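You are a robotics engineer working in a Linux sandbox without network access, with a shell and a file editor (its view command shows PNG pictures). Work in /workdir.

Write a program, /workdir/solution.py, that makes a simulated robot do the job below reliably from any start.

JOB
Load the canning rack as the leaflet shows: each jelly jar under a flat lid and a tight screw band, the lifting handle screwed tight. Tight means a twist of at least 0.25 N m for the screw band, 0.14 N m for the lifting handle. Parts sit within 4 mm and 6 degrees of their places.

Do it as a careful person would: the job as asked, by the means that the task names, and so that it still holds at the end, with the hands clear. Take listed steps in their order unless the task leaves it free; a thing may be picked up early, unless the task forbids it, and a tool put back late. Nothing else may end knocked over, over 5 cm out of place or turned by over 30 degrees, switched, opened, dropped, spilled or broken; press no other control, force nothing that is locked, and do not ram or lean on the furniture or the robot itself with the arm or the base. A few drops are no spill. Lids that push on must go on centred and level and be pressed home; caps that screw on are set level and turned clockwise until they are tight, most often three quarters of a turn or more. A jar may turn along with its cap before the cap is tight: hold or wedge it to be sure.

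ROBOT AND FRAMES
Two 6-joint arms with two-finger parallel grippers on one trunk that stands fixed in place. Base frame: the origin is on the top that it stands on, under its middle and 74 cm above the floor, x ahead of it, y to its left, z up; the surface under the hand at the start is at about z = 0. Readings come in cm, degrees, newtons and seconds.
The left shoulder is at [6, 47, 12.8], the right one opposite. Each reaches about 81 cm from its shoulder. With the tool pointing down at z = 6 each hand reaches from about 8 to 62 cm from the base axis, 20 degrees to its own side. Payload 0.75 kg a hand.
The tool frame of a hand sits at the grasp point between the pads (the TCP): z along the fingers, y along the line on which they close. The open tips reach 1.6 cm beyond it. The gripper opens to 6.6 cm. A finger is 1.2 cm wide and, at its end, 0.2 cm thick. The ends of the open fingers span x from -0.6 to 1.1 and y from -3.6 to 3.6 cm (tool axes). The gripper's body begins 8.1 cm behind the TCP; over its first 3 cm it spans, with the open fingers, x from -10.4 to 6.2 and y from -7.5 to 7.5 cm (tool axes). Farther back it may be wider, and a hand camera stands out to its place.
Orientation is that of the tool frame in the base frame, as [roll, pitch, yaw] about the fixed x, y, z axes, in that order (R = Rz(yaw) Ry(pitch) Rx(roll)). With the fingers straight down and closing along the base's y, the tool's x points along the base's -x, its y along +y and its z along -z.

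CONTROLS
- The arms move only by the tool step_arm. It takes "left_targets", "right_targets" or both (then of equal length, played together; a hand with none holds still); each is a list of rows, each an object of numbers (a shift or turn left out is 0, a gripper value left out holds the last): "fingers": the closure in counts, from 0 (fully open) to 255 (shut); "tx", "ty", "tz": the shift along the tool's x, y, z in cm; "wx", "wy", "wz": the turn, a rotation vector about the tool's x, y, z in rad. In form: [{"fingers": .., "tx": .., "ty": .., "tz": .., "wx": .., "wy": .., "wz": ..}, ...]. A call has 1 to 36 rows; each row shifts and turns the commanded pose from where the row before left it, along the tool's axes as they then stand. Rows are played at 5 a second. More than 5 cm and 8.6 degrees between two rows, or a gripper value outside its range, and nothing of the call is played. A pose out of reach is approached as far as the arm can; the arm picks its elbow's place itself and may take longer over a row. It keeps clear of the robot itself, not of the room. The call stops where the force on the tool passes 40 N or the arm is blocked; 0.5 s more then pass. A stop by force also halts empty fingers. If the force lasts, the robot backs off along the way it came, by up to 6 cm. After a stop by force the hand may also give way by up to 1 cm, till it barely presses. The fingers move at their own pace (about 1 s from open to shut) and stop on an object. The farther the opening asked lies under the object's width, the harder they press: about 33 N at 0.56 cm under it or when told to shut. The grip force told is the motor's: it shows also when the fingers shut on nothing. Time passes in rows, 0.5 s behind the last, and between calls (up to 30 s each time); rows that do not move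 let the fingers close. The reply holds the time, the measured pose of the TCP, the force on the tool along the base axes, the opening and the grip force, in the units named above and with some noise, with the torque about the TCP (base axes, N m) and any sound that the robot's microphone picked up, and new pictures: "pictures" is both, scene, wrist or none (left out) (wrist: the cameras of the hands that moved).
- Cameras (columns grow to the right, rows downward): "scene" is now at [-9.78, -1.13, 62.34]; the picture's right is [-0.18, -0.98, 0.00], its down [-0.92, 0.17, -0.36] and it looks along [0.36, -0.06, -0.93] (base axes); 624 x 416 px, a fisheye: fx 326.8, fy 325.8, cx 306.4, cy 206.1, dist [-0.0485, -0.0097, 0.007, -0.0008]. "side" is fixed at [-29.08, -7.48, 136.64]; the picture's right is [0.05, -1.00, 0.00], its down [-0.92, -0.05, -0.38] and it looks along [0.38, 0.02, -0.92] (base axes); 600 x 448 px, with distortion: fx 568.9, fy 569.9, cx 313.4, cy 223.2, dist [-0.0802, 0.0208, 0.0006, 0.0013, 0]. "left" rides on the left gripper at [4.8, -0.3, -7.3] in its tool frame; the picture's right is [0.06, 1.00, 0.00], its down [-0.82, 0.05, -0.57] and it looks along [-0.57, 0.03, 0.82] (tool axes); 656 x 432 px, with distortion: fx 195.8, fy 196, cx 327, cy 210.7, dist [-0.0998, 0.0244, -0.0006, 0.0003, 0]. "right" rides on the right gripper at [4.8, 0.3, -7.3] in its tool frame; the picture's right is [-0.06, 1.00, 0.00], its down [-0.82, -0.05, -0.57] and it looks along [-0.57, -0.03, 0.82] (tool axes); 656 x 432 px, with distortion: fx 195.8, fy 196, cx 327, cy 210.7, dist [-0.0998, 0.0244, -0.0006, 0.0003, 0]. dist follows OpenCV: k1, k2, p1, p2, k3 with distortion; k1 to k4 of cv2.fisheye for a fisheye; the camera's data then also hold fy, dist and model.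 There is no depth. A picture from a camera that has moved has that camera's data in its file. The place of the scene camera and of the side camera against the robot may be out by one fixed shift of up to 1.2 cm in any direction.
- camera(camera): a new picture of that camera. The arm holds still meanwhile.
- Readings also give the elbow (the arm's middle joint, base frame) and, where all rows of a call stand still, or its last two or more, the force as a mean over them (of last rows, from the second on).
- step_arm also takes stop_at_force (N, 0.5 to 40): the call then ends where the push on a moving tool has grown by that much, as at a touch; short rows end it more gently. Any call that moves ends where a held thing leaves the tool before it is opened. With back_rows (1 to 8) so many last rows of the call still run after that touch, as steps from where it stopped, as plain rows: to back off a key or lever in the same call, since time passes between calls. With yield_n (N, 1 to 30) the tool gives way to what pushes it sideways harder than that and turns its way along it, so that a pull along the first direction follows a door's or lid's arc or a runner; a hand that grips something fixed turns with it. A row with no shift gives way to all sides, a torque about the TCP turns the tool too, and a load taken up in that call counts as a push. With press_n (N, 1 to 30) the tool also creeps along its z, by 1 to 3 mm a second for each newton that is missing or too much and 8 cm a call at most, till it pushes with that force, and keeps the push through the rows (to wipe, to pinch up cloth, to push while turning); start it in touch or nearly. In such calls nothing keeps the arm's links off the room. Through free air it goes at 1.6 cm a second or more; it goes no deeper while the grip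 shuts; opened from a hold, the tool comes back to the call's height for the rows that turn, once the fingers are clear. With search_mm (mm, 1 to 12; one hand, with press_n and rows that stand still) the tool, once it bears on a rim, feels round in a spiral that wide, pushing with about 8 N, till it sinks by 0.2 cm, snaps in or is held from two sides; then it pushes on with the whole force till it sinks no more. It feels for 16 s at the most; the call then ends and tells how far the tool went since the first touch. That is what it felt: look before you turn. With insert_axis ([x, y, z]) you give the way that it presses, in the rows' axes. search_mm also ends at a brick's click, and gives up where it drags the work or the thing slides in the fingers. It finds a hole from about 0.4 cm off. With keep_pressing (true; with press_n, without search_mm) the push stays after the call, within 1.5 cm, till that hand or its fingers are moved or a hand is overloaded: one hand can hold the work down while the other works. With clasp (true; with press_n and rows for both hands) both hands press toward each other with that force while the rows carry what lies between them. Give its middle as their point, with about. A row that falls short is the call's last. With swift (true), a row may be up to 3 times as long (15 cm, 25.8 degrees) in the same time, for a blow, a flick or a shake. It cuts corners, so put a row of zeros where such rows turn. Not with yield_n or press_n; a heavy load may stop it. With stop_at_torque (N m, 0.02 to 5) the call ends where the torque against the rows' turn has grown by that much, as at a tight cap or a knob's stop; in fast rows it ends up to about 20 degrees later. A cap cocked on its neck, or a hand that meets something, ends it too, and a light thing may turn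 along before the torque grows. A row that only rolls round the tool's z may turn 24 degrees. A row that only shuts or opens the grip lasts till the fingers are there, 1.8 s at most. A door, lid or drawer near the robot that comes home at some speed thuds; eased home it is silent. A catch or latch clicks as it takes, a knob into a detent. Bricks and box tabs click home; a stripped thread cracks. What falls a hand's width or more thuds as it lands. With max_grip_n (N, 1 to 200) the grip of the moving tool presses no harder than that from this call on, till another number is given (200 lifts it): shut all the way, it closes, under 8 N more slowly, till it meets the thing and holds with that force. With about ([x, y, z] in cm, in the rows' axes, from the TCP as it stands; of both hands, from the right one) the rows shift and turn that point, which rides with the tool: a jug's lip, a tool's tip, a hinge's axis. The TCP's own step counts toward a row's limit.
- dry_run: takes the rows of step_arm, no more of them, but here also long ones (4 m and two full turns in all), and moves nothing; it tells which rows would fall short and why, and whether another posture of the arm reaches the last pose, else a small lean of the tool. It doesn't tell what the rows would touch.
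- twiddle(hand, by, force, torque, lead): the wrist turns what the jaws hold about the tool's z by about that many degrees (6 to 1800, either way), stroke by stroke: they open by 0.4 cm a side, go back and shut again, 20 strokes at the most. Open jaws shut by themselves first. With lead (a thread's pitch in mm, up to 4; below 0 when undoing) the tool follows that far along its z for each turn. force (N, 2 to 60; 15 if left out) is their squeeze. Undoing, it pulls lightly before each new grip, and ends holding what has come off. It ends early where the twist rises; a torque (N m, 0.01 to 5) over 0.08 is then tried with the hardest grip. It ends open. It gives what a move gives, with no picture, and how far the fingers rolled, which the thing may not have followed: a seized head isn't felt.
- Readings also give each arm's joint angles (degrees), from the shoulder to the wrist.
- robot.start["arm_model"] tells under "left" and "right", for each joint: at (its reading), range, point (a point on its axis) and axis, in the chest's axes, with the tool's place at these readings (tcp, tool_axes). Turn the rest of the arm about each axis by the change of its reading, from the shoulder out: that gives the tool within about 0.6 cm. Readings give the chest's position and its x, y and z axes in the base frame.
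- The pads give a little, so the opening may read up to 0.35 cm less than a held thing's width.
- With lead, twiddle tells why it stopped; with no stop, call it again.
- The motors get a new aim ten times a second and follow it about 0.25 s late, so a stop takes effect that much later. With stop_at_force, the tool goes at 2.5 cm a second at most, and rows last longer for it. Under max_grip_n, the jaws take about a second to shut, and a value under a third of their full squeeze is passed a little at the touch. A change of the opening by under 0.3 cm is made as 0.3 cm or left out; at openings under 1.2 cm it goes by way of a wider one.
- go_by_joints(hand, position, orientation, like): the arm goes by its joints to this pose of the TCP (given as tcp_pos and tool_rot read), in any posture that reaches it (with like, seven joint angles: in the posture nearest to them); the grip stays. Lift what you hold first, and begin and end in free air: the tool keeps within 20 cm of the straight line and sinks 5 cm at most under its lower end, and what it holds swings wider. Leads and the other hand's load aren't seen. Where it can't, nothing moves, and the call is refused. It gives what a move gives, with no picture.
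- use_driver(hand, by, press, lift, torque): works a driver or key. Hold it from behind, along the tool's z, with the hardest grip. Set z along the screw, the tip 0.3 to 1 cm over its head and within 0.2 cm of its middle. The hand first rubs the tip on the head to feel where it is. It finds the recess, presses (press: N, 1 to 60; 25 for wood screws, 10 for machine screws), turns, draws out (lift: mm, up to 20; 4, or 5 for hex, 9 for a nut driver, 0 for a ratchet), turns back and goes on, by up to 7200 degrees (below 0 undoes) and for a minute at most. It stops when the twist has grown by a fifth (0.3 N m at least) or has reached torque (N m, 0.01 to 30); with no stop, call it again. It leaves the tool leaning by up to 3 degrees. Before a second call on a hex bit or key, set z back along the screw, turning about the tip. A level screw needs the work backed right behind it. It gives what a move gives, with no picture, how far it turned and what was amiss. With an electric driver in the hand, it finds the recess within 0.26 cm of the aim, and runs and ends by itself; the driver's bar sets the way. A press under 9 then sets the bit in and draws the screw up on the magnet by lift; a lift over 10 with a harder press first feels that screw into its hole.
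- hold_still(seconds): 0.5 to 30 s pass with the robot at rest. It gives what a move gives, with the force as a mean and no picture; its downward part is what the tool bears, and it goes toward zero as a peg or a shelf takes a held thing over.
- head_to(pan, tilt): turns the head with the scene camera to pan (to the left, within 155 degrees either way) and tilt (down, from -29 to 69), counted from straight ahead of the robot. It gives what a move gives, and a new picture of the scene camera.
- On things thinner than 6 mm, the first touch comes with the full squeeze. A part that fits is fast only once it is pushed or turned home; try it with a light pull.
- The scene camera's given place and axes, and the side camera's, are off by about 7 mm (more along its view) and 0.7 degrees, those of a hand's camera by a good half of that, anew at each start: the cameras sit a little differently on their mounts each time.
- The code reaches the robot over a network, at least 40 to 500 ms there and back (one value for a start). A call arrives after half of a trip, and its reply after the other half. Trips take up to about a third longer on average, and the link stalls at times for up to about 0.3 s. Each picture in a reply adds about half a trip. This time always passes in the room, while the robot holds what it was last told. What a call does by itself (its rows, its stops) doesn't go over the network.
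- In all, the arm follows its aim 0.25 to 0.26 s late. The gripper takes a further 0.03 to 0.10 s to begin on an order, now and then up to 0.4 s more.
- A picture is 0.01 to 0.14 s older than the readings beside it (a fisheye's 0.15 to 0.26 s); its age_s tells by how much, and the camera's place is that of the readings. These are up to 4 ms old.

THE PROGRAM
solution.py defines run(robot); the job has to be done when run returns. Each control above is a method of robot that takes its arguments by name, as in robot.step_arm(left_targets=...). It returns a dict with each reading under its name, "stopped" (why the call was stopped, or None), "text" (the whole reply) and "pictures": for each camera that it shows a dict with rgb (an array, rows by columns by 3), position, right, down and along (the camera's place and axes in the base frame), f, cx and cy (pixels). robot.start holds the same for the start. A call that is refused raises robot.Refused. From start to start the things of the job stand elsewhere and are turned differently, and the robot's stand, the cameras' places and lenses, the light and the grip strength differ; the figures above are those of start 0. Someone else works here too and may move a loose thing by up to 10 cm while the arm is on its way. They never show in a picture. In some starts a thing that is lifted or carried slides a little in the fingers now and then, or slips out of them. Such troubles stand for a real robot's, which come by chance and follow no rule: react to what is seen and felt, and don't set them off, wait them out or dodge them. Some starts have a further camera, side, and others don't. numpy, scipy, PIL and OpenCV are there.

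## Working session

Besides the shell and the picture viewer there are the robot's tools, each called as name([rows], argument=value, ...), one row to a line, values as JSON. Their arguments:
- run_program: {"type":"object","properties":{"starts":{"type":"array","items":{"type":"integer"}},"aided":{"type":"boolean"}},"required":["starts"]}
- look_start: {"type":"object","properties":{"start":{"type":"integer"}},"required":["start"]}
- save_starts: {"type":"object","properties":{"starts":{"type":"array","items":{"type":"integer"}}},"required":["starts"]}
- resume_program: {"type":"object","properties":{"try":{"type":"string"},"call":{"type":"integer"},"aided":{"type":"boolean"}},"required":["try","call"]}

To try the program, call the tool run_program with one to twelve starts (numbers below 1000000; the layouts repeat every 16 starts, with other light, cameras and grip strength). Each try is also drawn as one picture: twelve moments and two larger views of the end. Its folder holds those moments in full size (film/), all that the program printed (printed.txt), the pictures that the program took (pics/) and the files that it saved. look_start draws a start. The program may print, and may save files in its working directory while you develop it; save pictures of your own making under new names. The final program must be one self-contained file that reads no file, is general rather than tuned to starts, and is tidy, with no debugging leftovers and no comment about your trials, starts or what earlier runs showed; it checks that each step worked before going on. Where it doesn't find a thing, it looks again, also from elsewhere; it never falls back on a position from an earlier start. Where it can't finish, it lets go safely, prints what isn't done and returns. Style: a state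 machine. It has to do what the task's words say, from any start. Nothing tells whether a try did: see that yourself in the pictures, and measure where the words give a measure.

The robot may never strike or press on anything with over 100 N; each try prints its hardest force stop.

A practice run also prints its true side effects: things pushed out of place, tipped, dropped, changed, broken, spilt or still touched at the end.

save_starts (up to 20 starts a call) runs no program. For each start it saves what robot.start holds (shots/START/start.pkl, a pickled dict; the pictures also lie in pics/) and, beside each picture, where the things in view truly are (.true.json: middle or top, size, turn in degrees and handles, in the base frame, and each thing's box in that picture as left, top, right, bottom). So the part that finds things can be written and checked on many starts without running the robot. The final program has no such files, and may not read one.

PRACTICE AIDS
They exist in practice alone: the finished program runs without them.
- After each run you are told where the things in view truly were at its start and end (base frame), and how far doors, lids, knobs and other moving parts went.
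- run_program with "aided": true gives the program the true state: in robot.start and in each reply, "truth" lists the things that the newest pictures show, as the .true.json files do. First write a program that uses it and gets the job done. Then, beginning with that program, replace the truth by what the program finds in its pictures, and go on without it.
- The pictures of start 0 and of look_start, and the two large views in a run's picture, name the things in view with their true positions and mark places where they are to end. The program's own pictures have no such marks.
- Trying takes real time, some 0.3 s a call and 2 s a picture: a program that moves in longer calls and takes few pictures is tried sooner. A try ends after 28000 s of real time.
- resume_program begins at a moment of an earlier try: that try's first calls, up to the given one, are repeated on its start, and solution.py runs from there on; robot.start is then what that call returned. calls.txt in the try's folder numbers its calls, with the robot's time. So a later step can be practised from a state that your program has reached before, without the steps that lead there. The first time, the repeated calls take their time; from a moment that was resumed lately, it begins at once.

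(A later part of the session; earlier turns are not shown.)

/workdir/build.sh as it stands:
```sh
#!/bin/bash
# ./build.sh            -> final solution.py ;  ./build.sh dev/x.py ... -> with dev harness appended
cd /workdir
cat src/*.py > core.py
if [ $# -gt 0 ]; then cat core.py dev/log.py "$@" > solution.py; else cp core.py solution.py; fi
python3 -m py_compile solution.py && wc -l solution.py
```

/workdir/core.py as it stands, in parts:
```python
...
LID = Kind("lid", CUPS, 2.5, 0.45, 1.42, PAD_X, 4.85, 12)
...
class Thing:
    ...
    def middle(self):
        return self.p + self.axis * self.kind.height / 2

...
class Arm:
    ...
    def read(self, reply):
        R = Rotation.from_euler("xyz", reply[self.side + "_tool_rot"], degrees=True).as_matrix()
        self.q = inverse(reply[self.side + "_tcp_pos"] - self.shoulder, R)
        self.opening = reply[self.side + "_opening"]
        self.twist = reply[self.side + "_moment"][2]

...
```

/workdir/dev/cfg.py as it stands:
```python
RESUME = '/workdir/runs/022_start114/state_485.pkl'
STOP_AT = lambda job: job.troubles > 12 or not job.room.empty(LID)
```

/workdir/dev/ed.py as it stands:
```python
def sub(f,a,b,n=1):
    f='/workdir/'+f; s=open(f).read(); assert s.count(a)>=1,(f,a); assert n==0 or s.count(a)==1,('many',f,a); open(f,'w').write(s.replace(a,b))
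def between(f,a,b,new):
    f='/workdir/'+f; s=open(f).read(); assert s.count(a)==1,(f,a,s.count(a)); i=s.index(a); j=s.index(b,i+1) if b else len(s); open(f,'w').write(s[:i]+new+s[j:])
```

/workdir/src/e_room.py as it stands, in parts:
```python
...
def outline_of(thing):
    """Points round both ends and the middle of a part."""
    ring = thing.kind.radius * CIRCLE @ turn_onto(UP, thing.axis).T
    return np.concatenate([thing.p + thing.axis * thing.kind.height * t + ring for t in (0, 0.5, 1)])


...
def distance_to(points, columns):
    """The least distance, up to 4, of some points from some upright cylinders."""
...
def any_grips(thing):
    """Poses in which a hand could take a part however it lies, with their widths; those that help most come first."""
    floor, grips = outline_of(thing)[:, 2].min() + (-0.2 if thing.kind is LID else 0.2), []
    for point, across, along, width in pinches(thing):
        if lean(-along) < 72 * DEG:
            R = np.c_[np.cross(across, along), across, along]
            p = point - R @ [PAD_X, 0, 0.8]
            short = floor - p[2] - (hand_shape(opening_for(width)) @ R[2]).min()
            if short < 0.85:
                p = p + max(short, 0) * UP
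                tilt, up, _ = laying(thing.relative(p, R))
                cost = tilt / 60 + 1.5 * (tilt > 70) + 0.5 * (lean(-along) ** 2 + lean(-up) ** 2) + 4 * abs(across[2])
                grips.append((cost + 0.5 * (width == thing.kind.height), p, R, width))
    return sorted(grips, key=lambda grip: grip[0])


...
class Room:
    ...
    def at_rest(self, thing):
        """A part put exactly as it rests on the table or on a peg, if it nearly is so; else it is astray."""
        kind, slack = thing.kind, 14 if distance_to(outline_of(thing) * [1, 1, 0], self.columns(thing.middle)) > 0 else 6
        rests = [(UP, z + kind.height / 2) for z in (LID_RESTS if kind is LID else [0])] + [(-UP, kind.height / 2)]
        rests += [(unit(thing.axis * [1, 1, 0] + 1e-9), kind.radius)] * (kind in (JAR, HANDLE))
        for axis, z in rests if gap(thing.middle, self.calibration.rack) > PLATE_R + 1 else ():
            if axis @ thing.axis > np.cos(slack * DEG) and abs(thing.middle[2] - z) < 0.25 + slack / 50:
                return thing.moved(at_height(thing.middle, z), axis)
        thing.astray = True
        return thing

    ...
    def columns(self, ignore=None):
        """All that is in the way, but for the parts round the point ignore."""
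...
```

View /workdir/runs/023_start114/film.png

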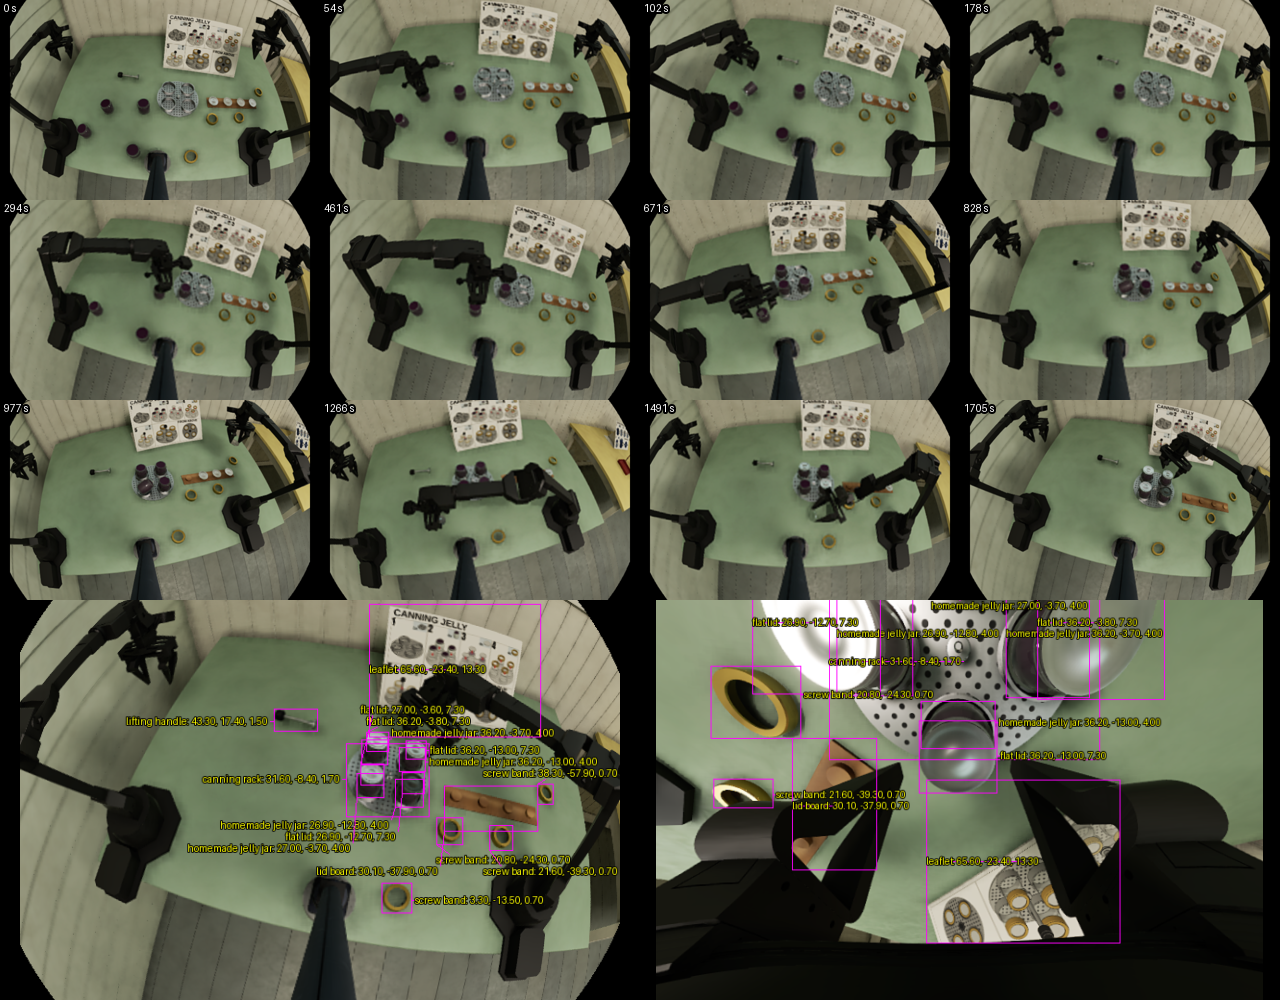

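```bash
cd /workdir; cat > /tmp/e3.py <<'E'
exec(open('/workdir/dev/ed.py').read())
sub('src/e_room.py', "floor, grips = outline_of(thing)[:, 2].min() + (-0.2 if thing.kind is LID else 0.2), []", "floor, grips = max(outline_of(thing)[:, 2].min(), 0) + (-0.2 if thing.kind is LID else 0.2), []")
sub('src/e_room.py', '''        kind, slack = thing.kind, 14 if distance_to(outline_of(thing) * [1, 1, 0], self.columns(thing.middle)) > 0 else 6
''', '''        kind, neighbour = thing.kind, distance_to(outline_of(thing) * [1, 1, 0], self.columns(thing.middle)) <= 0
        slack = 6 if neighbour and thing.middle[2] > kind.height / 2 else 14
''')
E
python3 /tmp/e3.py; echo "STOP_AT = lambda job: job.troubles > 14" > dev/cfg.py; ./build.sh dev/harness.py dev/cfg.py; mkdir -p old/v6; cp src/* old/v6/
```

```text
2349 solution.py
```

run_program(starts=[200,201,202,203,204,205,206,207,208,209,210,211], aided=true)

```text
start 200: the program ran to its end; ended at 2198 s after 1396 calls; force stops 2, the hardest at 46 N; side effects: none; picture: runs/024_start200/film.png
truly, at the start (base frame, cm): canning rack middle [28.8, 10.0, 1.7], turned -90.0 degrees; homemade jelly jar middle [40.0, 37.1, 3.3], turned 69.0 degrees; flat lid middle [28.3, -6.0, 1.7], turned -83.0 degrees; homemade jelly jar middle [29.9, 39.0, 3.3], turned 82.0 degrees; flat lid middle [29.4, -14.0, 1.7], turned -83.0 degrees; homemade jelly jar middle [30.2, 28.2, 3.3], turned -153.0 degrees; flat lid middle [30.4, -21.9, 1.7], turned -83.0 degrees; homemade jelly jar middle [20.0, 52.3, 3.3], turned -74.0 degrees; flat lid middle [31.4, -29.8, 1.7], turned -83.0 degrees; screw band middle [13.6, 20.5, 0.7], turned -161.0 degrees; screw band middle [42.5, -29.9, 0.7], turned 91.0 degrees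; screw band middle [33.6, -39.8, 0.7], turned 156.0 degrees; screw band middle [14.0, -21.7, 0.7], turned -56.0 degrees; lifting handle middle [36.8, 50.3, 1.5], turned -109.0 degrees; lid board middle [29.9, -17.9, 0.7], turned -83.0 degrees; leaflet middle [56.5, 8.8, 13.3], turned -91.0 degrees
truly, at the end (base frame, cm): canning rack middle [28.8, 10.0, 1.7], turned -90.0 degrees; homemade jelly jar middle [24.1, 5.5, 4.0], turned -125.0 degrees; flat lid middle [33.3, 14.5, 7.3], turned 172.0 degrees; homemade jelly jar middle [24.2, 14.6, 4.0], turned -163.0 degrees; flat lid middle [33.3, 5.4, 7.3], turned -25.0 degrees; homemade jelly jar middle [33.3, 14.6, 4.0], turned 59.0 degrees; flat lid middle [24.1, 5.5, 7.3], turned 4.0 degrees; homemade jelly jar middle [33.3, 5.5, 4.0], turned -120.0 degrees; flat lid middle [24.3, 14.6, 7.3], turned 79.0 degrees; screw band middle [33.3, 14.6, 7.0], turned -127.0 degrees; screw band middle [24.2, 14.6, 7.0], turned 162.0 degrees; screw band middle [24.1, 5.5, 7.0], turned -134.0 degrees; screw band middle [33.3, 5.5, 7.0], turned -19.0 degrees; lifting handle middle [28.8, 10.0, 7.7], turned 179.0 degrees; lid board middle [29.9, -17.9, 0.7], turned -83.0 degrees
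39 put_in_rack: the jar has left the fingers
180       ! 180 stopped in row 2 (left hand): the force on the tool passed its limit at 40 N (the readings are from after the stop); the commanded pose is now the measured one {}
180 lay_down: the left hand was stopped: stopped in row 2 (left hand): the force on the tool passed its limit at 40 N (the readings are from after the stop); the commanded pose is now the measured one
197       ! 197 stopped in row 2 (left hand): the force on the tool passed its limit at 46 N (the readings are from after the stop); the commanded pose is now the measured one {}
197 lay_down: the left hand was stopped: stopped in row 2 (left hand): the force on the tool passed its limit at 46 N (the readings are from after the stop); the commanded pose is now the measured one
340       ! 340 stopped in row 1 (left hand): the held thing left the tool; the commanded pose is now the measured one {}
340 put_in_rack: the left hand was stopped: stopped in row 1 (left hand): the held thing left the tool; the commanded pose is now the measured one
1396 The rack is loaded.
1396 END calls 1396 time 2197.9 troubles 4

start 201: the program did not end by itself; ended at 1413 s after 832 calls; force stops 0; side effects: none; picture: runs/024_start201/film.png
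truly, at the start (base frame, cm): canning rack middle [27.4, 10.6, 1.7], turned -87.0 degrees; homemade jelly jar middle [35.8, 29.3, 3.3], turned -27.0 degrees; flat lid middle [35.8, -8.4, 1.7], turned -69.0 degrees; homemade jelly jar middle [23.9, 42.8, 3.3], turned 50.0 degrees; flat lid middle [38.6, -15.9, 1.7], turned -69.0 degrees; homemade jelly jar middle [19.9, 56.4, 3.3], turned 96.0 degrees; flat lid middle [41.5, -23.4, 1.7], turned -69.0 degrees; homemade jelly jar middle [19.0, 31.8, 3.3], turned 58.0 degrees; flat lid middle [44.3, -30.9, 1.7], turned -69.0 degrees; screw band middle [14.3, -7.3, 0.7], turned 54.0 degrees; screw band middle [22.9, -32.3, 0.7], turned -49.0 degrees; screw band middle [24.8, -18.3, 0.7], turned -78.0 degrees; screw band middle [11.8, -22.1, 0.7], turned 41.0 degrees; lifting handle middle [43.5, 41.6, 1.5], turned -130.0 degrees; lid board middle [40.0, -19.6, 0.7], turned -69.0 degrees; leaflet middle [62.6, 9.3, 13.3], turned -81.0 degrees
truly, at the end (base frame, cm): canning rack middle [27.3, 10.6, 1.7], turned -87.0 degrees; homemade jelly jar middle [23.1, 5.9, 4.0], turned 169.0 degrees; flat lid middle [32.2, 6.3, 7.3], turned -160.0 degrees; homemade jelly jar middle [22.4, 15.0, 4.0], turned 92.0 degrees; flat lid middle [22.4, 15.0, 7.3], turned -88.0 degrees; homemade jelly jar middle [32.2, 6.4, 4.0], turned 24.0 degrees; flat lid middle [23.1, 5.9, 7.3], turned 79.0 degrees; homemade jelly jar middle [31.8, 15.4, 4.0], turned -175.0 degrees; flat lid middle [31.8, 15.3, 7.3], turned -34.0 degrees; screw band middle [31.8, 15.4, 7.0], turned 104.0 degrees; screw band middle [22.4, 15.0, 7.0], turned 14.0 degrees; screw band middle [23.1, 5.9, 7.0], turned -43.0 degrees; screw band middle [32.2, 6.4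, 7.0], turned 79.0 degrees; lifting handle middle [43.5, 41.6, 1.5], turned -130.0 degrees; lid board middle [40.0, -19.6, 0.7], turned -69.0 degrees; leaflet middle [62.6, 9.3, 13.3], turned -81.0 degrees

start 202: the program ran to its end; ended at 8278 s after 3944 calls; force stops 0; side effects: none; picture: runs/024_start202/film.png
truly, at the start (base frame, cm): canning rack middle [31.9, 11.1, 1.7], turned -91.0 degrees; homemade jelly jar middle [12.6, 1.5, 3.3], turned 72.0 degrees; flat lid middle [31.1, -6.7, 1.7], turned -73.0 degrees; homemade jelly jar middle [28.0, 31.0, 3.3], turned -89.0 degrees; flat lid middle [33.4, -14.4, 1.7], turned -73.0 degrees; homemade jelly jar middle [27.9, 46.2, 3.3], turned 48.0 degrees; flat lid middle [35.8, -22.0, 1.7], turned -73.0 degrees; homemade jelly jar middle [24.0, 59.3, 3.3], turned -161.0 degrees; flat lid middle [38.1, -29.7, 1.7], turned -73.0 degrees; screw band middle [4.7, -23.6, 0.7], turned 51.0 degrees; screw band middle [20.8, -9.0, 0.7], turned 155.0 degrees; screw band middle [14.0, -22.9, 0.7], turned -99.0 degrees; screw band middle [22.3, -31.0, 0.7], turned -177.0 degrees; lifting handle middle [13.9, 9.7, 1.5], turned -177.0 degrees; lid board middle [34.6, -18.2, 0.7], turned -73.0 degrees; leaflet middle [63.4, 10.6, 13.3], turned -70.0 degrees
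truly, at the end (base frame, cm): canning rack middle [31.9, 11.0, 1.7], turned -90.0 degrees; homemade jelly jar middle [36.6, 15.6, 4.0], turned 168.0 degrees; flat lid middle [31.1, -6.7, 1.7], turned -73.0 degrees; homemade jelly jar middle [27.5, 15.6, 4.0], turned 34.0 degrees; flat lid middle [33.4, -14.4, 1.7], turned -73.0 degrees; homemade jelly jar middle [27.2, 6.5, 4.0], turned 179.0 degrees; flat lid middle [35.8, -22.0, 1.7], turned -73.0 degrees; homemade jelly jar middle [24.0, 59.3, 3.3], turned -161.0 degrees; flat lid middle [38.1, -29.7, 1.7], turned -73.0 degrees; screw band middle [4.7, -23.6, 0.7], turned 51.0 degrees; screw band middle [20.8, -9.0, 0.7], turned 155.0 degrees; screw band middle [14.0, -22.9, 0.7], turned -99.0 degrees; screw band middle [22.3, -31.0, 0.7], turned -177.0 degrees; lifting handle middle [13.9, 9.7, 1.5], turned -177.0 degrees; lid board middle [34.6, -18.2, 0.7], turned -73.0 degrees
73       ! 73 stopped in row 24 (left hand): the held thing left the tool; the commanded pose is now the measured one {}
73 put_in_rack: the left hand was stopped: stopped in row 24 (left hand): the held thing left the tool; the commanded pose is now the measured one
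3944 Not done: jars: 1 not in place, 0 not tight.
3944 Not done: lids: 4 not in place, 0 not tight.
3944 Not done: bands: 4 not in place, 4 not tight.
3944 Not done: handles: 1 not in place, 1 not tight.
3944 END calls 3944 time 8278.0 troubles 1

start 203: the program ran to its end; ended at 1697 s after 1001 calls; force stops 0; side effects: none; picture: runs/024_start203/film.png
truly, at the start (base frame, cm): canning rack middle [28.4, -5.4, 1.7], turned -90.0 degrees; homemade jelly jar middle [38.4, 15.0, 3.3], turned -8.0 degrees; flat lid middle [30.8, -21.4, 1.7], turned -86.0 degrees; homemade jelly jar middle [9.1, 18.7, 3.3], turned 39.0 degrees; flat lid middle [31.3, -29.4, 1.7], turned -86.0 degrees; homemade jelly jar middle [22.1, 38.9, 3.3], turned 11.0 degrees; flat lid middle [31.9, -37.4, 1.7], turned -86.0 degrees; homemade jelly jar middle [26.8, 23.1, 3.3], turned 25.0 degrees; flat lid middle [32.4, -45.4, 1.7], turned -86.0 degrees; screw band middle [16.4, -22.8, 0.7], turned 154.0 degrees; screw band middle [22.9, -38.6, 0.7], turned 102.0 degrees; screw band middle [13.7, -34.6, 0.7], turned 5.0 degrees; screw band middle [41.6, -30.0, 0.7], turned 107.0 degrees; lifting handle middle [15.2, -2.8, 1.5], turned -78.0 degrees; leaflet middle [60.9, 3.1, 13.3], turned -107.0 degrees; lid board middle [31.6, -33.4, 0.7], turned -86.0 degrees
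truly, at the end (base frame, cm): canning rack middle [28.4, -5.2, 1.7], turned -90.0 degrees; homemade jelly jar middle [33.0, -0.7, 4.0], turned 18.0 degrees; flat lid middle [23.9, -9.7, 7.3], turned 31.0 degrees; homemade jelly jar middle [32.9, -9.8, 4.0], turned 179.0 degrees; flat lid middle [33.0, -0.8, 7.3], turned 131.0 degrees; homemade jelly jar middle [23.8, -9.8, 4.0], turned 19.0 degrees; flat lid middle [23.7, -0.7, 7.3], turned -26.0 degrees; homemade jelly jar middle [23.7, -0.7, 4.0], turned 125.0 degrees; flat lid middle [33.0, -9.7, 7.3], turned 160.0 degrees; screw band middle [23.8, -9.8, 7.0], turned 152.0 degrees; screw band middle [23.7, -0.7, 7.0], turned 153.0 degrees; screw band middle [32.9, -9.8, 7.0], turned 42.0 degrees; screw band middle [33.0, -0.7, 7.0], turned 148.0 degrees; lifting handle middle [28.4, -5.2, 7.7], turned 157.0 degrees; lid board middle [31.6, -33.4, 0.7], turned -86.0 degrees
1001 The rack is loaded.
1001 END calls 1001 time 1696.8 troubles 0

start 204: the program ran to its end; ended at 1725 s after 1058 calls; force stops 0; side effects: none; picture: runs/024_start204/film.png
truly, at the start (base frame, cm): canning rack middle [25.9, -8.9, 1.7], turned -93.0 degrees; homemade jelly jar middle [24.2, 8.0, 3.3], turned -163.0 degrees; flat lid middle [23.1, -28.5, 1.7], turned -93.0 degrees; homemade jelly jar middle [-0.3, 23.2, 3.3], turned -145.0 degrees; flat lid middle [22.7, -36.5, 1.7], turned -93.0 degrees; homemade jelly jar middle [41.4, 29.9, 3.3], turned -175.0 degrees; flat lid middle [22.4, -44.5, 1.7], turned -93.0 degrees; homemade jelly jar middle [38.1, 15.5, 3.3], turned -118.0 degrees; flat lid middle [22.0, -52.5, 1.7], turned -93.0 degrees; screw band middle [15.3, 7.0, 0.7], turned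 95.0 degrees; screw band middle [6.5, -29.3, 0.7], turned -167.0 degrees; screw band middle [7.4, -10.4, 0.7], turned -7.0 degrees; screw band middle [39.3, -31.4, 0.7], turned 66.0 degrees; lifting handle middle [25.2, 20.6, 1.5], turned 154.0 degrees; lid board middle [22.5, -40.5, 0.7], turned -93.0 degrees; leaflet middle [56.7, -6.8, 13.3], turned -84.0 degrees
truly, at the end (base frame, cm): canning rack middle [25.9, -9.0, 1.7], turned -93.0 degrees; homemade jelly jar middle [30.3, -13.8, 4.0], turned 77.0 degrees; flat lid middle [21.3, -13.4, 7.3], turned 73.0 degrees; homemade jelly jar middle [21.6, -4.3, 4.0], turned 19.0 degrees; flat lid middle [30.7, -4.8, 7.3], turned -137.0 degrees; homemade jelly jar middle [30.7, -4.7, 4.0], turned 123.0 degrees; flat lid middle [21.6, -4.3, 7.3], turned -4.0 degrees; homemade jelly jar middle [21.2, -13.4, 4.0], turned -37.0 degrees; flat lid middle [30.3, -13.8, 7.3], turned 176.0 degrees; screw band middle [21.2, -13.4, 7.0], turned 89.0 degrees; screw band middle [30.3, -13.8, 7.0], turned 170.0 degrees; screw band middle [21.6, -4.3, 7.0], turned 118.0 degrees; screw band middle [30.7, -4.7, 7.0], turned 84.0 degrees; lifting handle middle [25.9, -9.0, 7.7], turned 161.0 degrees; lid board middle [22.5, -40.5, 0.7], turned -93.0 degrees
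1058 The rack is loaded.
1058 END calls 1058 time 1724.6 troubles 0

start 205: the program ran to its end; ended at 1606 s after 982 calls; force stops 0; side effects: none; picture: runs/024_start205/film.png
truly, at the start (base frame, cm): canning rack middle [29.4, -5.5, 1.7], turned -83.0 degrees; homemade jelly jar middle [10.3, -5.4, 3.3], turned 93.0 degrees; flat lid middle [24.9, -21.7, 1.7], turned -87.0 degrees; homemade jelly jar middle [32.2, 37.5, 3.3], turned -166.0 degrees; flat lid middle [25.3, -29.7, 1.7], turned -87.0 degrees; homemade jelly jar middle [37.1, 14.0, 3.3], turned 46.0 degrees; flat lid middle [25.7, -37.7, 1.7], turned -87.0 degrees; homemade jelly jar middle [10.4, 21.8, 3.3], turned -104.0 degrees; flat lid middle [26.0, -45.7, 1.7], turned -87.0 degrees; screw band middle [37.4, -38.3, 0.7], turned -13.0 degrees; screw band middle [2.7, -30.5, 0.7], turned 86.0 degrees; screw band middle [39.1, -23.6, 0.7], turned 159.0 degrees; screw band middle [7.3, -20.7, 0.7], turned -71.0 degrees; lifting handle middle [34.8, 25.5, 1.5], turned 123.0 degrees; lid board middle [25.5, -33.7, 0.7], turned -87.0 degrees; leaflet middle [62.5, -14.7, 13.3], turned -82.0 degrees
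truly, at the end (base frame, cm): canning rack middle [29.4, -5.5, 1.7], turned -83.0 degrees; homemade jelly jar middle [25.4, -10.5, 4.0], turned 145.0 degrees; flat lid middle [25.5, -10.5, 7.3], turned 27.0 degrees; homemade jelly jar middle [34.7, -9.5, 4.0], turned 58.0 degrees; flat lid middle [33.3, -0.3, 7.3], turned -134.0 degrees; homemade jelly jar middle [24.2, -1.4, 4.0], turned 173.0 degrees; flat lid middle [24.2, -1.4, 7.3], turned -31.0 degrees; homemade jelly jar middle [33.3, -0.3, 4.0], turned -25.0 degrees; flat lid middle [34.7, -9.6, 7.3], turned -102.0 degrees; screw band middle [33.3, -0.3, 7.0], turned 40.0 degrees; screw band middle [34.7, -9.5, 7.0], turned 29.0 degrees; screw band middle [24.2, -1.4, 7.0], turned -159.0 degrees; screw band middle [25.4, -10.5, 7.0], turned -87.0 degrees; lifting handle middle [29.4, -5.5, 7.7], turned -153.0 degrees; lid board middle [25.5, -33.7, 0.7], turned -87.0 degrees
982 The rack is loaded.
982 END calls 982 time 1606.3 troubles 0

start 206: the program ran to its end; ended at 1607 s after 972 calls; force stops 0; side effects: none; picture: runs/024_start206/film.png
truly, at the start (base frame, cm): canning rack middle [30.3, 0.5, 1.7], turned -88.0 degrees; homemade jelly jar middle [33.2, 16.7, 3.3], turned 7.0 degrees; flat lid middle [41.1, -15.1, 1.7], turned -83.0 degrees; homemade jelly jar middle [25.2, 41.9, 3.3], turned 30.0 degrees; flat lid middle [42.0, -23.0, 1.7], turned -83.0 degrees; homemade jelly jar middle [39.0, 31.9, 3.3], turned 69.0 degrees; flat lid middle [43.0, -30.9, 1.7], turned -83.0 degrees; homemade jelly jar middle [24.9, 27.1, 3.3], turned -144.0 degrees; flat lid middle [43.9, -38.9, 1.7], turned -83.0 degrees; screw band middle [15.3, 2.5, 0.7], turned 95.0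 degrees; screw band middle [28.0, -50.4, 0.7], turned -178.0 degrees; screw band middle [19.5, -46.1, 0.7], turned 178.0 degrees; screw band middle [22.4, -19.8, 0.7], turned -92.0 degrees; lifting handle middle [3.1, 19.9, 1.5], turned -42.0 degrees; lid board middle [42.5, -27.0, 0.7], turned -83.0 degrees; leaflet middle [61.5, 3.6, 13.3], turned -95.0 degrees
truly, at the end (base frame, cm): canning rack middle [30.3, 0.6, 1.7], turned -88.0 degrees; homemade jelly jar middle [25.5, 5.2, 4.0], turned 140.0 degrees; flat lid middle [35.0, -3.7, 7.3], turned 72.0 degrees; homemade jelly jar middle [34.6, 5.3, 4.0], turned 99.0 degrees; flat lid middle [25.5, 5.2, 7.3], turned 88.0 degrees; homemade jelly jar middle [35.0, -3.7, 4.0], turned 170.0 degrees; flat lid middle [25.8, -3.9, 7.3], turned 65.0 degrees; homemade jelly jar middle [25.8, -4.0, 4.0], turned -15.0 degrees; flat lid middle [34.6, 5.4, 7.3], turned 120.0 degrees; screw band middle [34.6, 5.3, 7.0], turned 75.0 degrees; screw band middle [35.0, -3.7, 7.0], turned -103.0 degrees; screw band middle [25.5, 5.2, 7.0], turned 147.0 degrees; screw band middle [25.8, -4.0, 7.0], turned -73.0 degrees; lifting handle middle [30.3, 0.6, 7.7], turned 164.0 degrees; lid board middle [42.5, -27.0, 0.7], turned -83.0 degrees
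972 The rack is loaded.
972 END calls 972 time 1607.0 troubles 0

start 207: the program did not end by itself; ended at 1553 s after 898 calls; force stops 0; side effects: none; picture: runs/024_start207/film.png
truly, at the start (base frame, cm): canning rack middle [28.8, 5.0, 1.7], turned -90.0 degrees; homemade jelly jar middle [10.7, 1.9, 3.3], turned -19.0 degrees; flat lid middle [30.8, -12.7, 1.7], turned -91.0 degrees; homemade jelly jar middle [38.7, 22.2, 3.3], turned -56.0 degrees; flat lid middle [30.6, -20.7, 1.7], turned -91.0 degrees; homemade jelly jar middle [19.4, 21.1, 3.3], turned 4.0 degrees; flat lid middle [30.5, -28.7, 1.7], turned -91.0 degrees; homemade jelly jar middle [14.5, 30.0, 3.3], turned 67.0 degrees; flat lid middle [30.3, -36.7, 1.7], turned -91.0 degrees; screw band middle [6.9, -16.5, 0.7], turned 104.0 degrees; screw band middle [39.8, -11.9, 0.7], turned -132.0 degrees; screw band middle [9.6, -28.3, 0.7], turned 100.0 degrees; screw band middle [21.3, -38.8, 0.7], turned 32.0 degrees; lifting handle middle [34.5, 34.1, 1.5], turned 125.0 degrees; leaflet middle [57.3, 5.7, 13.3], turned -96.0 degrees; lid board middle [30.6, -24.7, 0.7], turned -91.0 degrees
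truly, at the end (base frame, cm): canning rack middle [28.8, 5.0, 1.7], turned -90.0 degrees; homemade jelly jar middle [33.3, 9.6, 4.0], turned -109.0 degrees; flat lid middle [24.2, 9.6, 7.3], turned 36.0 degrees; homemade jelly jar middle [33.4, 0.4, 4.0], turned -121.0 degrees; flat lid middle [33.5, 0.4, 7.3], turned 119.0 degrees; homemade jelly jar middle [24.1, 9.7, 4.0], turned 95.0 degrees; flat lid middle [24.3, 0.5, 7.3], turned 39.0 degrees; homemade jelly jar middle [24.3, 0.5, 4.0], turned -58.0 degrees; flat lid middle [33.3, 9.6, 7.3], turned 81.0 degrees; screw band middle [33.4, 0.4, 7.0], turned 104.0 degrees; screw band middle [24.3, 0.5, 7.0], turned 155.0 degrees; screw band middle [24.1, 9.7, 7.0], turned 131.0 degrees; screw band middle [33.3, 9.6, 7.0], turned 105.0 degrees; lifting handle middle [31.6, 32.8, 5.7], turned 23.0 degrees; lid board middle [30.6, -24.7, 0.7], turned -91.0 degrees; leaflet middle [57.3, 5.7, 13.3], turned -96.0 degrees
833       ! 833 stopped in row 3 (left hand): the held thing left the tool; the commanded pose is now the measured one {}
833 fetch_anyhow: the left hand was stopped: stopped in row 3 (left hand): the held thing left the tool; the commanded pose is now the measured one

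start 208: the program ran to its end; ended at 1832 s after 1109 calls; force stops 0; side effects: none; picture: runs/024_start208/film.png
truly, at the start (base frame, cm): canning rack middle [28.8, 0.0, 1.7], turned -90.0 degrees; homemade jelly jar middle [23.5, 41.8, 3.3], turned 177.0 degrees; flat lid middle [31.1, -15.4, 1.7], turned -91.0 degrees; homemade jelly jar middle [18.1, 31.9, 3.3], turned 58.0 degrees; flat lid middle [30.9, -23.4, 1.7], turned -91.0 degrees; homemade jelly jar middle [23.1, 17.6, 3.3], turned -145.0 degrees; flat lid middle [30.7, -31.4, 1.7], turned -91.0 degrees; homemade jelly jar middle [35.4, 18.2, 3.3], turned 0.0 degrees; flat lid middle [30.5, -39.4, 1.7], turned -91.0 degrees; screw band middle [40.0, -19.7, 0.7], turned 70.0 degrees; screw band middle [0.4, -23.9, 0.7], turned -41.0 degrees; screw band middle [16.0, -16.5, 0.7], turned -64.0 degrees; screw band middle [20.3, -47.8, 0.7], turned 54.0 degrees; lifting handle middle [12.0, 5.2, 1.5], turned -96.0 degrees; lid board middle [30.8, -27.4, 0.7], turned -91.0 degrees; leaflet middle [59.4, 3.2, 13.3], turned -84.0 degrees
truly, at the end (base frame, cm): canning rack middle [28.8, 0.0, 1.7], turned -90.0 degrees; homemade jelly jar middle [33.3, -4.6, 4.0], turned -22.0 degrees; flat lid middle [24.2, -4.6, 7.3], turned 24.0 degrees; homemade jelly jar middle [24.2, 4.5, 4.0], turned 111.0 degrees; flat lid middle [33.3, -4.6, 7.3], turned 113.0 degrees; homemade jelly jar middle [33.5, 4.5, 4.0], turned -28.0 degrees; flat lid middle [24.2, 4.5, 7.3], turned 49.0 degrees; homemade jelly jar middle [24.2, -4.6, 4.0], turned 149.0 degrees; flat lid middle [33.5, 4.5, 7.3], turned -153.0 degrees; screw band middle [33.3, -4.6, 7.0], turned 125.0 degrees; screw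 band middle [24.2, 4.5, 7.0], turned -68.0 degrees; screw band middle [24.2, -4.6, 7.0], turned -62.0 degrees; screw band middle [33.5, 4.5, 7.0], turned -19.0 degrees; lifting handle middle [28.8, 0.0, 7.7], turned 174.0 degrees; lid board middle [30.8, -27.4, 0.7], turned -91.0 degrees
296       ! 296 stopped in row 11 (right hand): the held thing left the tool; the commanded pose is now the measured one {'heard': 'thud'}
296 relay: the right hand was stopped: stopped in row 11 (right hand): the held thing left the tool; the commanded pose is now the measured one
1109 The rack is loaded.
1109 END calls 1109 time 1832.3 troubles 1

start 209: the program ran to its end; ended at 1749 s after 1059 calls; force stops 0; side effects: none; picture: runs/024_start209/film.png
truly, at the start (base frame, cm): canning rack middle [35.1, 10.6, 1.7], turned 93.0 degrees; homemade jelly jar middle [31.5, 31.8, 3.3], turned 176.0 degrees; flat lid middle [26.6, -6.2, 1.7], turned -83.0 degrees; homemade jelly jar middle [21.7, 33.0, 3.3], turned -121.0 degrees; flat lid middle [27.6, -14.1, 1.7], turned -83.0 degrees; homemade jelly jar middle [44.0, 45.4, 3.3], turned 57.0 degrees; flat lid middle [28.6, -22.1, 1.7], turned -83.0 degrees; homemade jelly jar middle [17.6, 15.1, 3.3], turned -122.0 degrees; flat lid middle [29.6, -30.0, 1.7], turned -83.0 degrees; screw band middle [14.6, 0.9, 0.7], turned 115.0 degrees; screw band middle [18.5, -15.8, 0.7], turned -13.0 degrees; screw band middle [41.9, -9.8, 0.7], turned 74.0 degrees; screw band middle [2.7, -24.6, 0.7], turned 47.0 degrees; lifting handle middle [16.9, 26.5, 1.5], turned -63.0 degrees; lid board middle [28.1, -18.1, 0.7], turned -83.0 degrees; leaflet middle [62.8, 6.1, 13.3], turned -103.0 degrees
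truly, at the end (base frame, cm): canning rack middle [35.0, 10.8, 1.7], turned 93.0 degrees; homemade jelly jar middle [30.6, 6.0, 4.0], turned 31.0 degrees; flat lid middle [30.6, 6.0, 7.3], turned 145.0 degrees; homemade jelly jar middle [30.1, 15.2, 4.0], turned 17.0 degrees; flat lid middle [39.8, 6.5, 7.3], turned -60.0 degrees; homemade jelly jar middle [39.8, 6.4, 4.0], turned 135.0 degrees; flat lid middle [30.1, 15.1, 7.3], turned -77.0 degrees; homemade jelly jar middle [39.3, 15.6, 4.0], turned -36.0 degrees; flat lid middle [39.4, 15.7, 7.3], turned -128.0 degrees; screw band middle [30.1, 15.2, 7.0], turned 149.0 degrees; screw band middle [30.6, 6.0, 7.0], turned 70.0 degrees; screw band middle [39.8, 6.4, 7.0], turned 59.0 degrees; screw band middle [39.3, 15.6, 7.0], turned 67.0 degrees; lifting handle middle [35.0, 10.8, 7.7], turned 44.0 degrees; lid board middle [28.2, -18.4, 0.7], turned -83.0 degrees
1059 The rack is loaded.
1059 END calls 1059 time 1749.4 troubles 0

start 210: the program ran to its end; ended at 2131 s after 1218 calls; force stops 0; side effects: none; picture: runs/024_start210/film.png
truly, at the start (base frame, cm): canning rack middle [31.6, -8.4, 1.7], turned -91.0 degrees; homemade jelly jar middle [24.5, 7.2, 3.3], turned -114.0 degrees; flat lid middle [30.0, -25.9, 1.7], turned -90.0 degrees; homemade jelly jar middle [4.0, 9.4, 3.3], turned -108.0 degrees; flat lid middle [30.1, -33.9, 1.7], turned -90.0 degrees; homemade jelly jar middle [23.4, 24.1, 3.3], turned -113.0 degrees; flat lid middle [30.1, -41.9, 1.7], turned -90.0 degrees; homemade jelly jar middle [10.3, 32.6, 3.3], turned 177.0 degrees; flat lid middle [30.1, -49.9, 1.7], turned -90.0 degrees; screw band middle [20.8, -24.3, 0.7], turned -79.0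 degrees; screw band middle [3.3, -13.5, 0.7], turned -18.0 degrees; screw band middle [38.3, -57.9, 0.7], turned 81.0 degrees; screw band middle [21.6, -39.3, 0.7], turned -5.0 degrees; lifting handle middle [43.3, 17.4, 1.5], turned 82.0 degrees; lid board middle [30.1, -37.9, 0.7], turned -90.0 degrees; leaflet middle [59.1, -22.4, 13.3], turned -95.0 degrees
truly, at the end (base frame, cm): canning rack middle [31.5, -8.3, 1.7], turned -91.0 degrees; homemade jelly jar middle [35.9, -13.0, 4.0], turned -6.0 degrees; flat lid middle [26.8, -12.7, 7.3], turned -9.0 degrees; homemade jelly jar middle [27.0, -3.7, 4.0], turned 7.0 degrees; flat lid middle [36.1, -3.8, 7.3], turned 159.0 degrees; homemade jelly jar middle [26.8, -12.7, 4.0], turned -51.0 degrees; flat lid middle [27.0, -3.7, 7.3], turned -16.0 degrees; homemade jelly jar middle [36.1, -3.8, 4.0], turned -65.0 degrees; flat lid middle [35.9, -12.9, 7.3], turned 176.0 degrees; screw band middle [26.8, -12.7, 7.0], turned -34.0 degrees; screw band middle [35.9, -13.0, 7.0], turned -12.0 degrees; screw band middle [27.0, -3.7, 7.0], turned 175.0 degrees; screw band middle [36.1, -3.8, 7.0], turned 64.0 degrees; lifting handle middle [31.5, -8.3, 7.7], turned 177.0 degrees; lid board middle [30.1, -37.9, 0.7], turned -90.0 degrees; leaflet middle [59.1, -22.4, 13.3], turned -95.0 degrees
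300       ! 300 stopped in row 10 (right hand): the held thing left the tool; the commanded pose is now the measured one {}
300 put_in_rack: the right hand was stopped: stopped in row 10 (right hand): the held thing left the tool; the commanded pose is now the measured one
335 fetch_anyhow: the fingers did not get the lid
1218 The rack is loaded.
1218 END calls 1218 time 2130.4 troubles 2

start 211: the program ran to its end; ended at 1843 s after 1046 calls; force stops 0; side effects: none; picture: runs/024_start211/film.png
truly, at the start (base frame, cm): canning rack middle [30.6, 1.9, 1.7], turned -78.0 degrees; homemade jelly jar middle [12.2, 15.8, 3.3], turned 10.0 degrees; flat lid middle [28.2, -15.5, 1.7], turned -88.0 degrees; homemade jelly jar middle [19.4, 37.9, 3.3], turned 17.0 degrees; flat lid middle [28.5, -23.5, 1.7], turned -88.0 degrees; homemade jelly jar middle [21.7, 20.5, 3.3], turned -50.0 degrees; flat lid middle [28.7, -31.5, 1.7], turned -88.0 degrees; homemade jelly jar middle [39.1, 28.8, 3.3], turned 115.0 degrees; flat lid middle [28.9, -39.5, 1.7], turned -88.0 degrees; screw band middle [10.6, -0.9, 0.7], turned -11.0 degrees; screw band middle [43.1, -31.0, 0.7], turned -29.0 degrees; screw band middle [16.8, -33.7, 0.7], turned -102.0 degrees; screw band middle [17.7, -18.0, 0.7], turned 162.0 degrees; lifting handle middle [14.3, 30.5, 1.5], turned 174.0 degrees; lid board middle [28.6, -27.5, 0.7], turned -88.0 degrees; leaflet middle [60.9, 4.0, 13.3], turned -99.0 degrees
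truly, at the end (base frame, cm): canning rack middle [30.7, 1.9, 1.7], turned -79.0 degrees; homemade jelly jar middle [34.3, 7.4, 4.0], turned -149.0 degrees; flat lid middle [25.3, 5.6, 7.3], turned 135.0 degrees; homemade jelly jar middle [36.1, -1.7, 4.0], turned -100.0 degrees; flat lid middle [36.0, -1.7, 7.3], turned -154.0 degrees; homemade jelly jar middle [25.3, 5.7, 4.0], turned 139.0 degrees; flat lid middle [27.2, -3.5, 7.3], turned 40.0 degrees; homemade jelly jar middle [27.1, -3.5, 4.0], turned -140.0 degrees; flat lid middle [34.4, 7.3, 7.3], turned 117.0 degrees; screw band middle [34.3, 7.4, 7.0], turned 12.0 degrees; screw band middle [36.1, -1.7, 7.0], turned 10.0 degrees; screw band middle [25.3, 5.7, 7.0], turned -48.0 degrees; screw band middle [27.1, -3.5, 7.0], turned 176.0 degrees; lifting handle middle [30.7, 1.9, 7.7], turned 145.0 degrees; lid board middle [28.6, -27.5, 0.7], turned -88.0 degrees
1046 The rack is loaded.
1046 END calls 1046 time 1842.8 troubles 0
```

```bash
cd /workdir; ls -la --time-style=full-iso runs/024_start201 | grep -v state_ ; tail -5 runs/024_start201/printed.txt; tail -12 runs/024_start201/verbose.txt | cut -c1-220; tail -3 runs/024_start201/calls.txt; echo; ls -la --time-style=full-iso runs/024_start207 | grep -v state_;  tail -5 runs/024_start207/printed.txt; tail -12 runs/024_start207/verbose.txt | cut -c1-220; tail -3 runs/024_start207/calls.txt; free -m; df -h /workdir | tail -1
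```

```text
total 7372
drwxr-xr-x  4 agent agent    4096 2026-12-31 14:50:40.950147538 +0000 .
drwxr-xr-x 71 agent agent    4096 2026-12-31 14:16:34.673687263 +0000 ..
-rw-r--r--  1 agent agent   17515 1970-01-01 00:00:00.000000000 +0000 calls.txt
drwxr-xr-x  2 agent agent    4096 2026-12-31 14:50:40.873762049 +0000 film
-rw-r--r--  1 agent agent 1521245 1970-01-01 00:00:00.000000000 +0000 film.png
-rw-r--r--  1 agent agent 3088058 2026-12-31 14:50:00.845760586 +0000 log.pkl
drwxr-xr-x  2 agent agent   12288 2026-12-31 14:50:00.829614810 +0000 pics
-rw-r--r--  1 agent agent       0 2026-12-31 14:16:34.973604118 +0000 printed.txt
-rw-r--r--  1 agent agent  122872 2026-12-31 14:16:34.683676025 +0000 solution.py
-rw-r--r--  1 agent agent   32147 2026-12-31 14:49:36.921759712 +0000 verbose.txt
    782 measure band [32.28  6.19  6.55] -> band [32.15  6.29  6.21] 1.00 err [ 0.05 -0.01 -0.04] tilt 0.0/0.0
    788 settle right [32.15  2.61  5.75] from [-0.07  0.08  0.23] to [-0.1   0.11 -0.05] tilt 0.6 calls 2
    793 creep left -0.04 [32.15  5.33  4.81] miss [-0.08  0.03 -0.03] F [ -7.7 -11.8   4.5] calls 5
    795 grip right 5.48 30.4 moved [-0.03  0.03  0.01] M [0.31 0.06 0.12]
    800 settle left [32.12  8.51 10.95] from [ 0.3  -0.06  0.05] to [-0.06 -0.1  -0.27] tilt 0.3 calls 2
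    806 creep left -0.05 [32.15  6.7   8.36] miss [-0.12 -0.02 -0.05] F [-4.4  6.5  3. ] calls 6
    808 grip left 5.51 30.8 moved [0.18 0.11 0.02] M [-0.17 -0.33  0.32]
    809 two hands turner 0.78 holder -0.37 F [-7.3  8.  -0.9]
818 t=1384 inspect left band 3
    820 rack True [27.44 10.63] 2.9 [0.14 0.03]
    820 measure band [32.27  6.26  6.55] -> band [32.29  6.39  6.22] 1.00 err [ 0.09 -0.01 -0.03] tilt 0.0/0.0
820 t=1389 examine left handle 4
830 1408.9 s step_arm
831 1411.5 s step_arm
832 1412.4 s step_arm

total 8092
drwxr-xr-x  4 agent agent    4096 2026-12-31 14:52:10.265765317 +0000 .
drwxr-xr-x 71 agent agent    4096 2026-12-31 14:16:34.673687263 +0000 ..
-rw-r--r--  1 agent agent   18974 1970-01-01 00:00:00.000000000 +0000 calls.txt
drwxr-xr-x  2 agent agent    4096 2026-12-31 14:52:10.201765314 +0000 film
-rw-r--r--  1 agent agent 1497994 1970-01-01 00:00:00.000000000 +0000 film.png
-rw-r--r--  1 agent agent 3375455 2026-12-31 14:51:23.322924133 +0000 log.pkl
drwxr-xr-x  2 agent agent   12288 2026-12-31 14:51:23.315233343 +0000 pics
-rw-r--r--  1 agent agent     270 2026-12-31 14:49:11.098186224 +0000 printed.txt
-rw-r--r--  1 agent agent  122872 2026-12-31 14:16:01.743794059 +0000 solution.py
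-rw-r--r--  1 agent agent   35078 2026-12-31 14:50:59.494225613 +0000 verbose.txt
833       ! 833 stopped in row 3 (left hand): the held thing left the tool; the commanded pose is now the measured one {}
833 fetch_anyhow: the left hand was stopped: stopped in row 3 (left hand): the held thing left the tool; the commanded pose is now the measured one
853 t=1466 fetch_anyhow left handle 4
    853 any grip handle [37.12 29.5   1.5 ] 0.81 err [-0.56  0.1   0.  ] tilt 90.0/90.0 BIG [-0.58  0.81  0.  ] ('left', array([33.03, 35.24,  2.31]), 'along', array([ 0.34, -0.48, -0.81]), 'across', array([0.81, 0.58, 0
    858 shifted [37.12 29.5   1.5 ] -> handle [37.03 29.65  1.5 ] 0.87 err [-0.65  0.25  0.  ] tilt 90.0/90.0 BIG
    859 settle left [31.88 36.88  4.83] from [ 0.02 -0.23  0.14] to [-0.   -0.08  0.02] tilt 0.1 calls 1
    865 creep left 0.00 [32.94 35.39  2.31] miss [ 0.05 -0.05  0.06] F [-7.   2.7  4.1] calls 6
    867 grip left 0.9 32.9 moved [-0.   -0.    0.01] M [ 0.2  -0.09  0.2 ]
868 t=1497 lay_down left handle 4
    868 laying [-5.01  0.    4.83] [ 0.8 -0.  -0.6] (0, array([ 0.8,  0. , -0.6]), np.float64(6.9019391764105)) (array([31., 33.,  0.]), np.float64(30.75885396921177))
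    872 held shift [0.01 0.   0.05] axis [ 0.8  0.  -0.6] err [-0.53  0.23 -0.06] tilt 0.3/1.0 BIG
    873 settle left [31.81 33.48  8.12] from [ 0.05 -0.07 -0.05] to [ 0.05 -0.07 -0.05] tilt 0.0 calls 0
    881 creep left 0.40 [31.81 33.48  6.42] miss [0.08 0.01 0.41] F [-1.9  1.2  3.3] calls 8
886 t=1527 examine left handle 4
896 1550.1 s step_arm
897 1552.4 s step_arm
898 1553.2 s step_arm
               total        used        free      shared  buff/cache   available
Mem:            3984         304        3761          13          86        3680
Swap:              0           0           0
/dev/vda        252G  5.6G   76G   7% /
```

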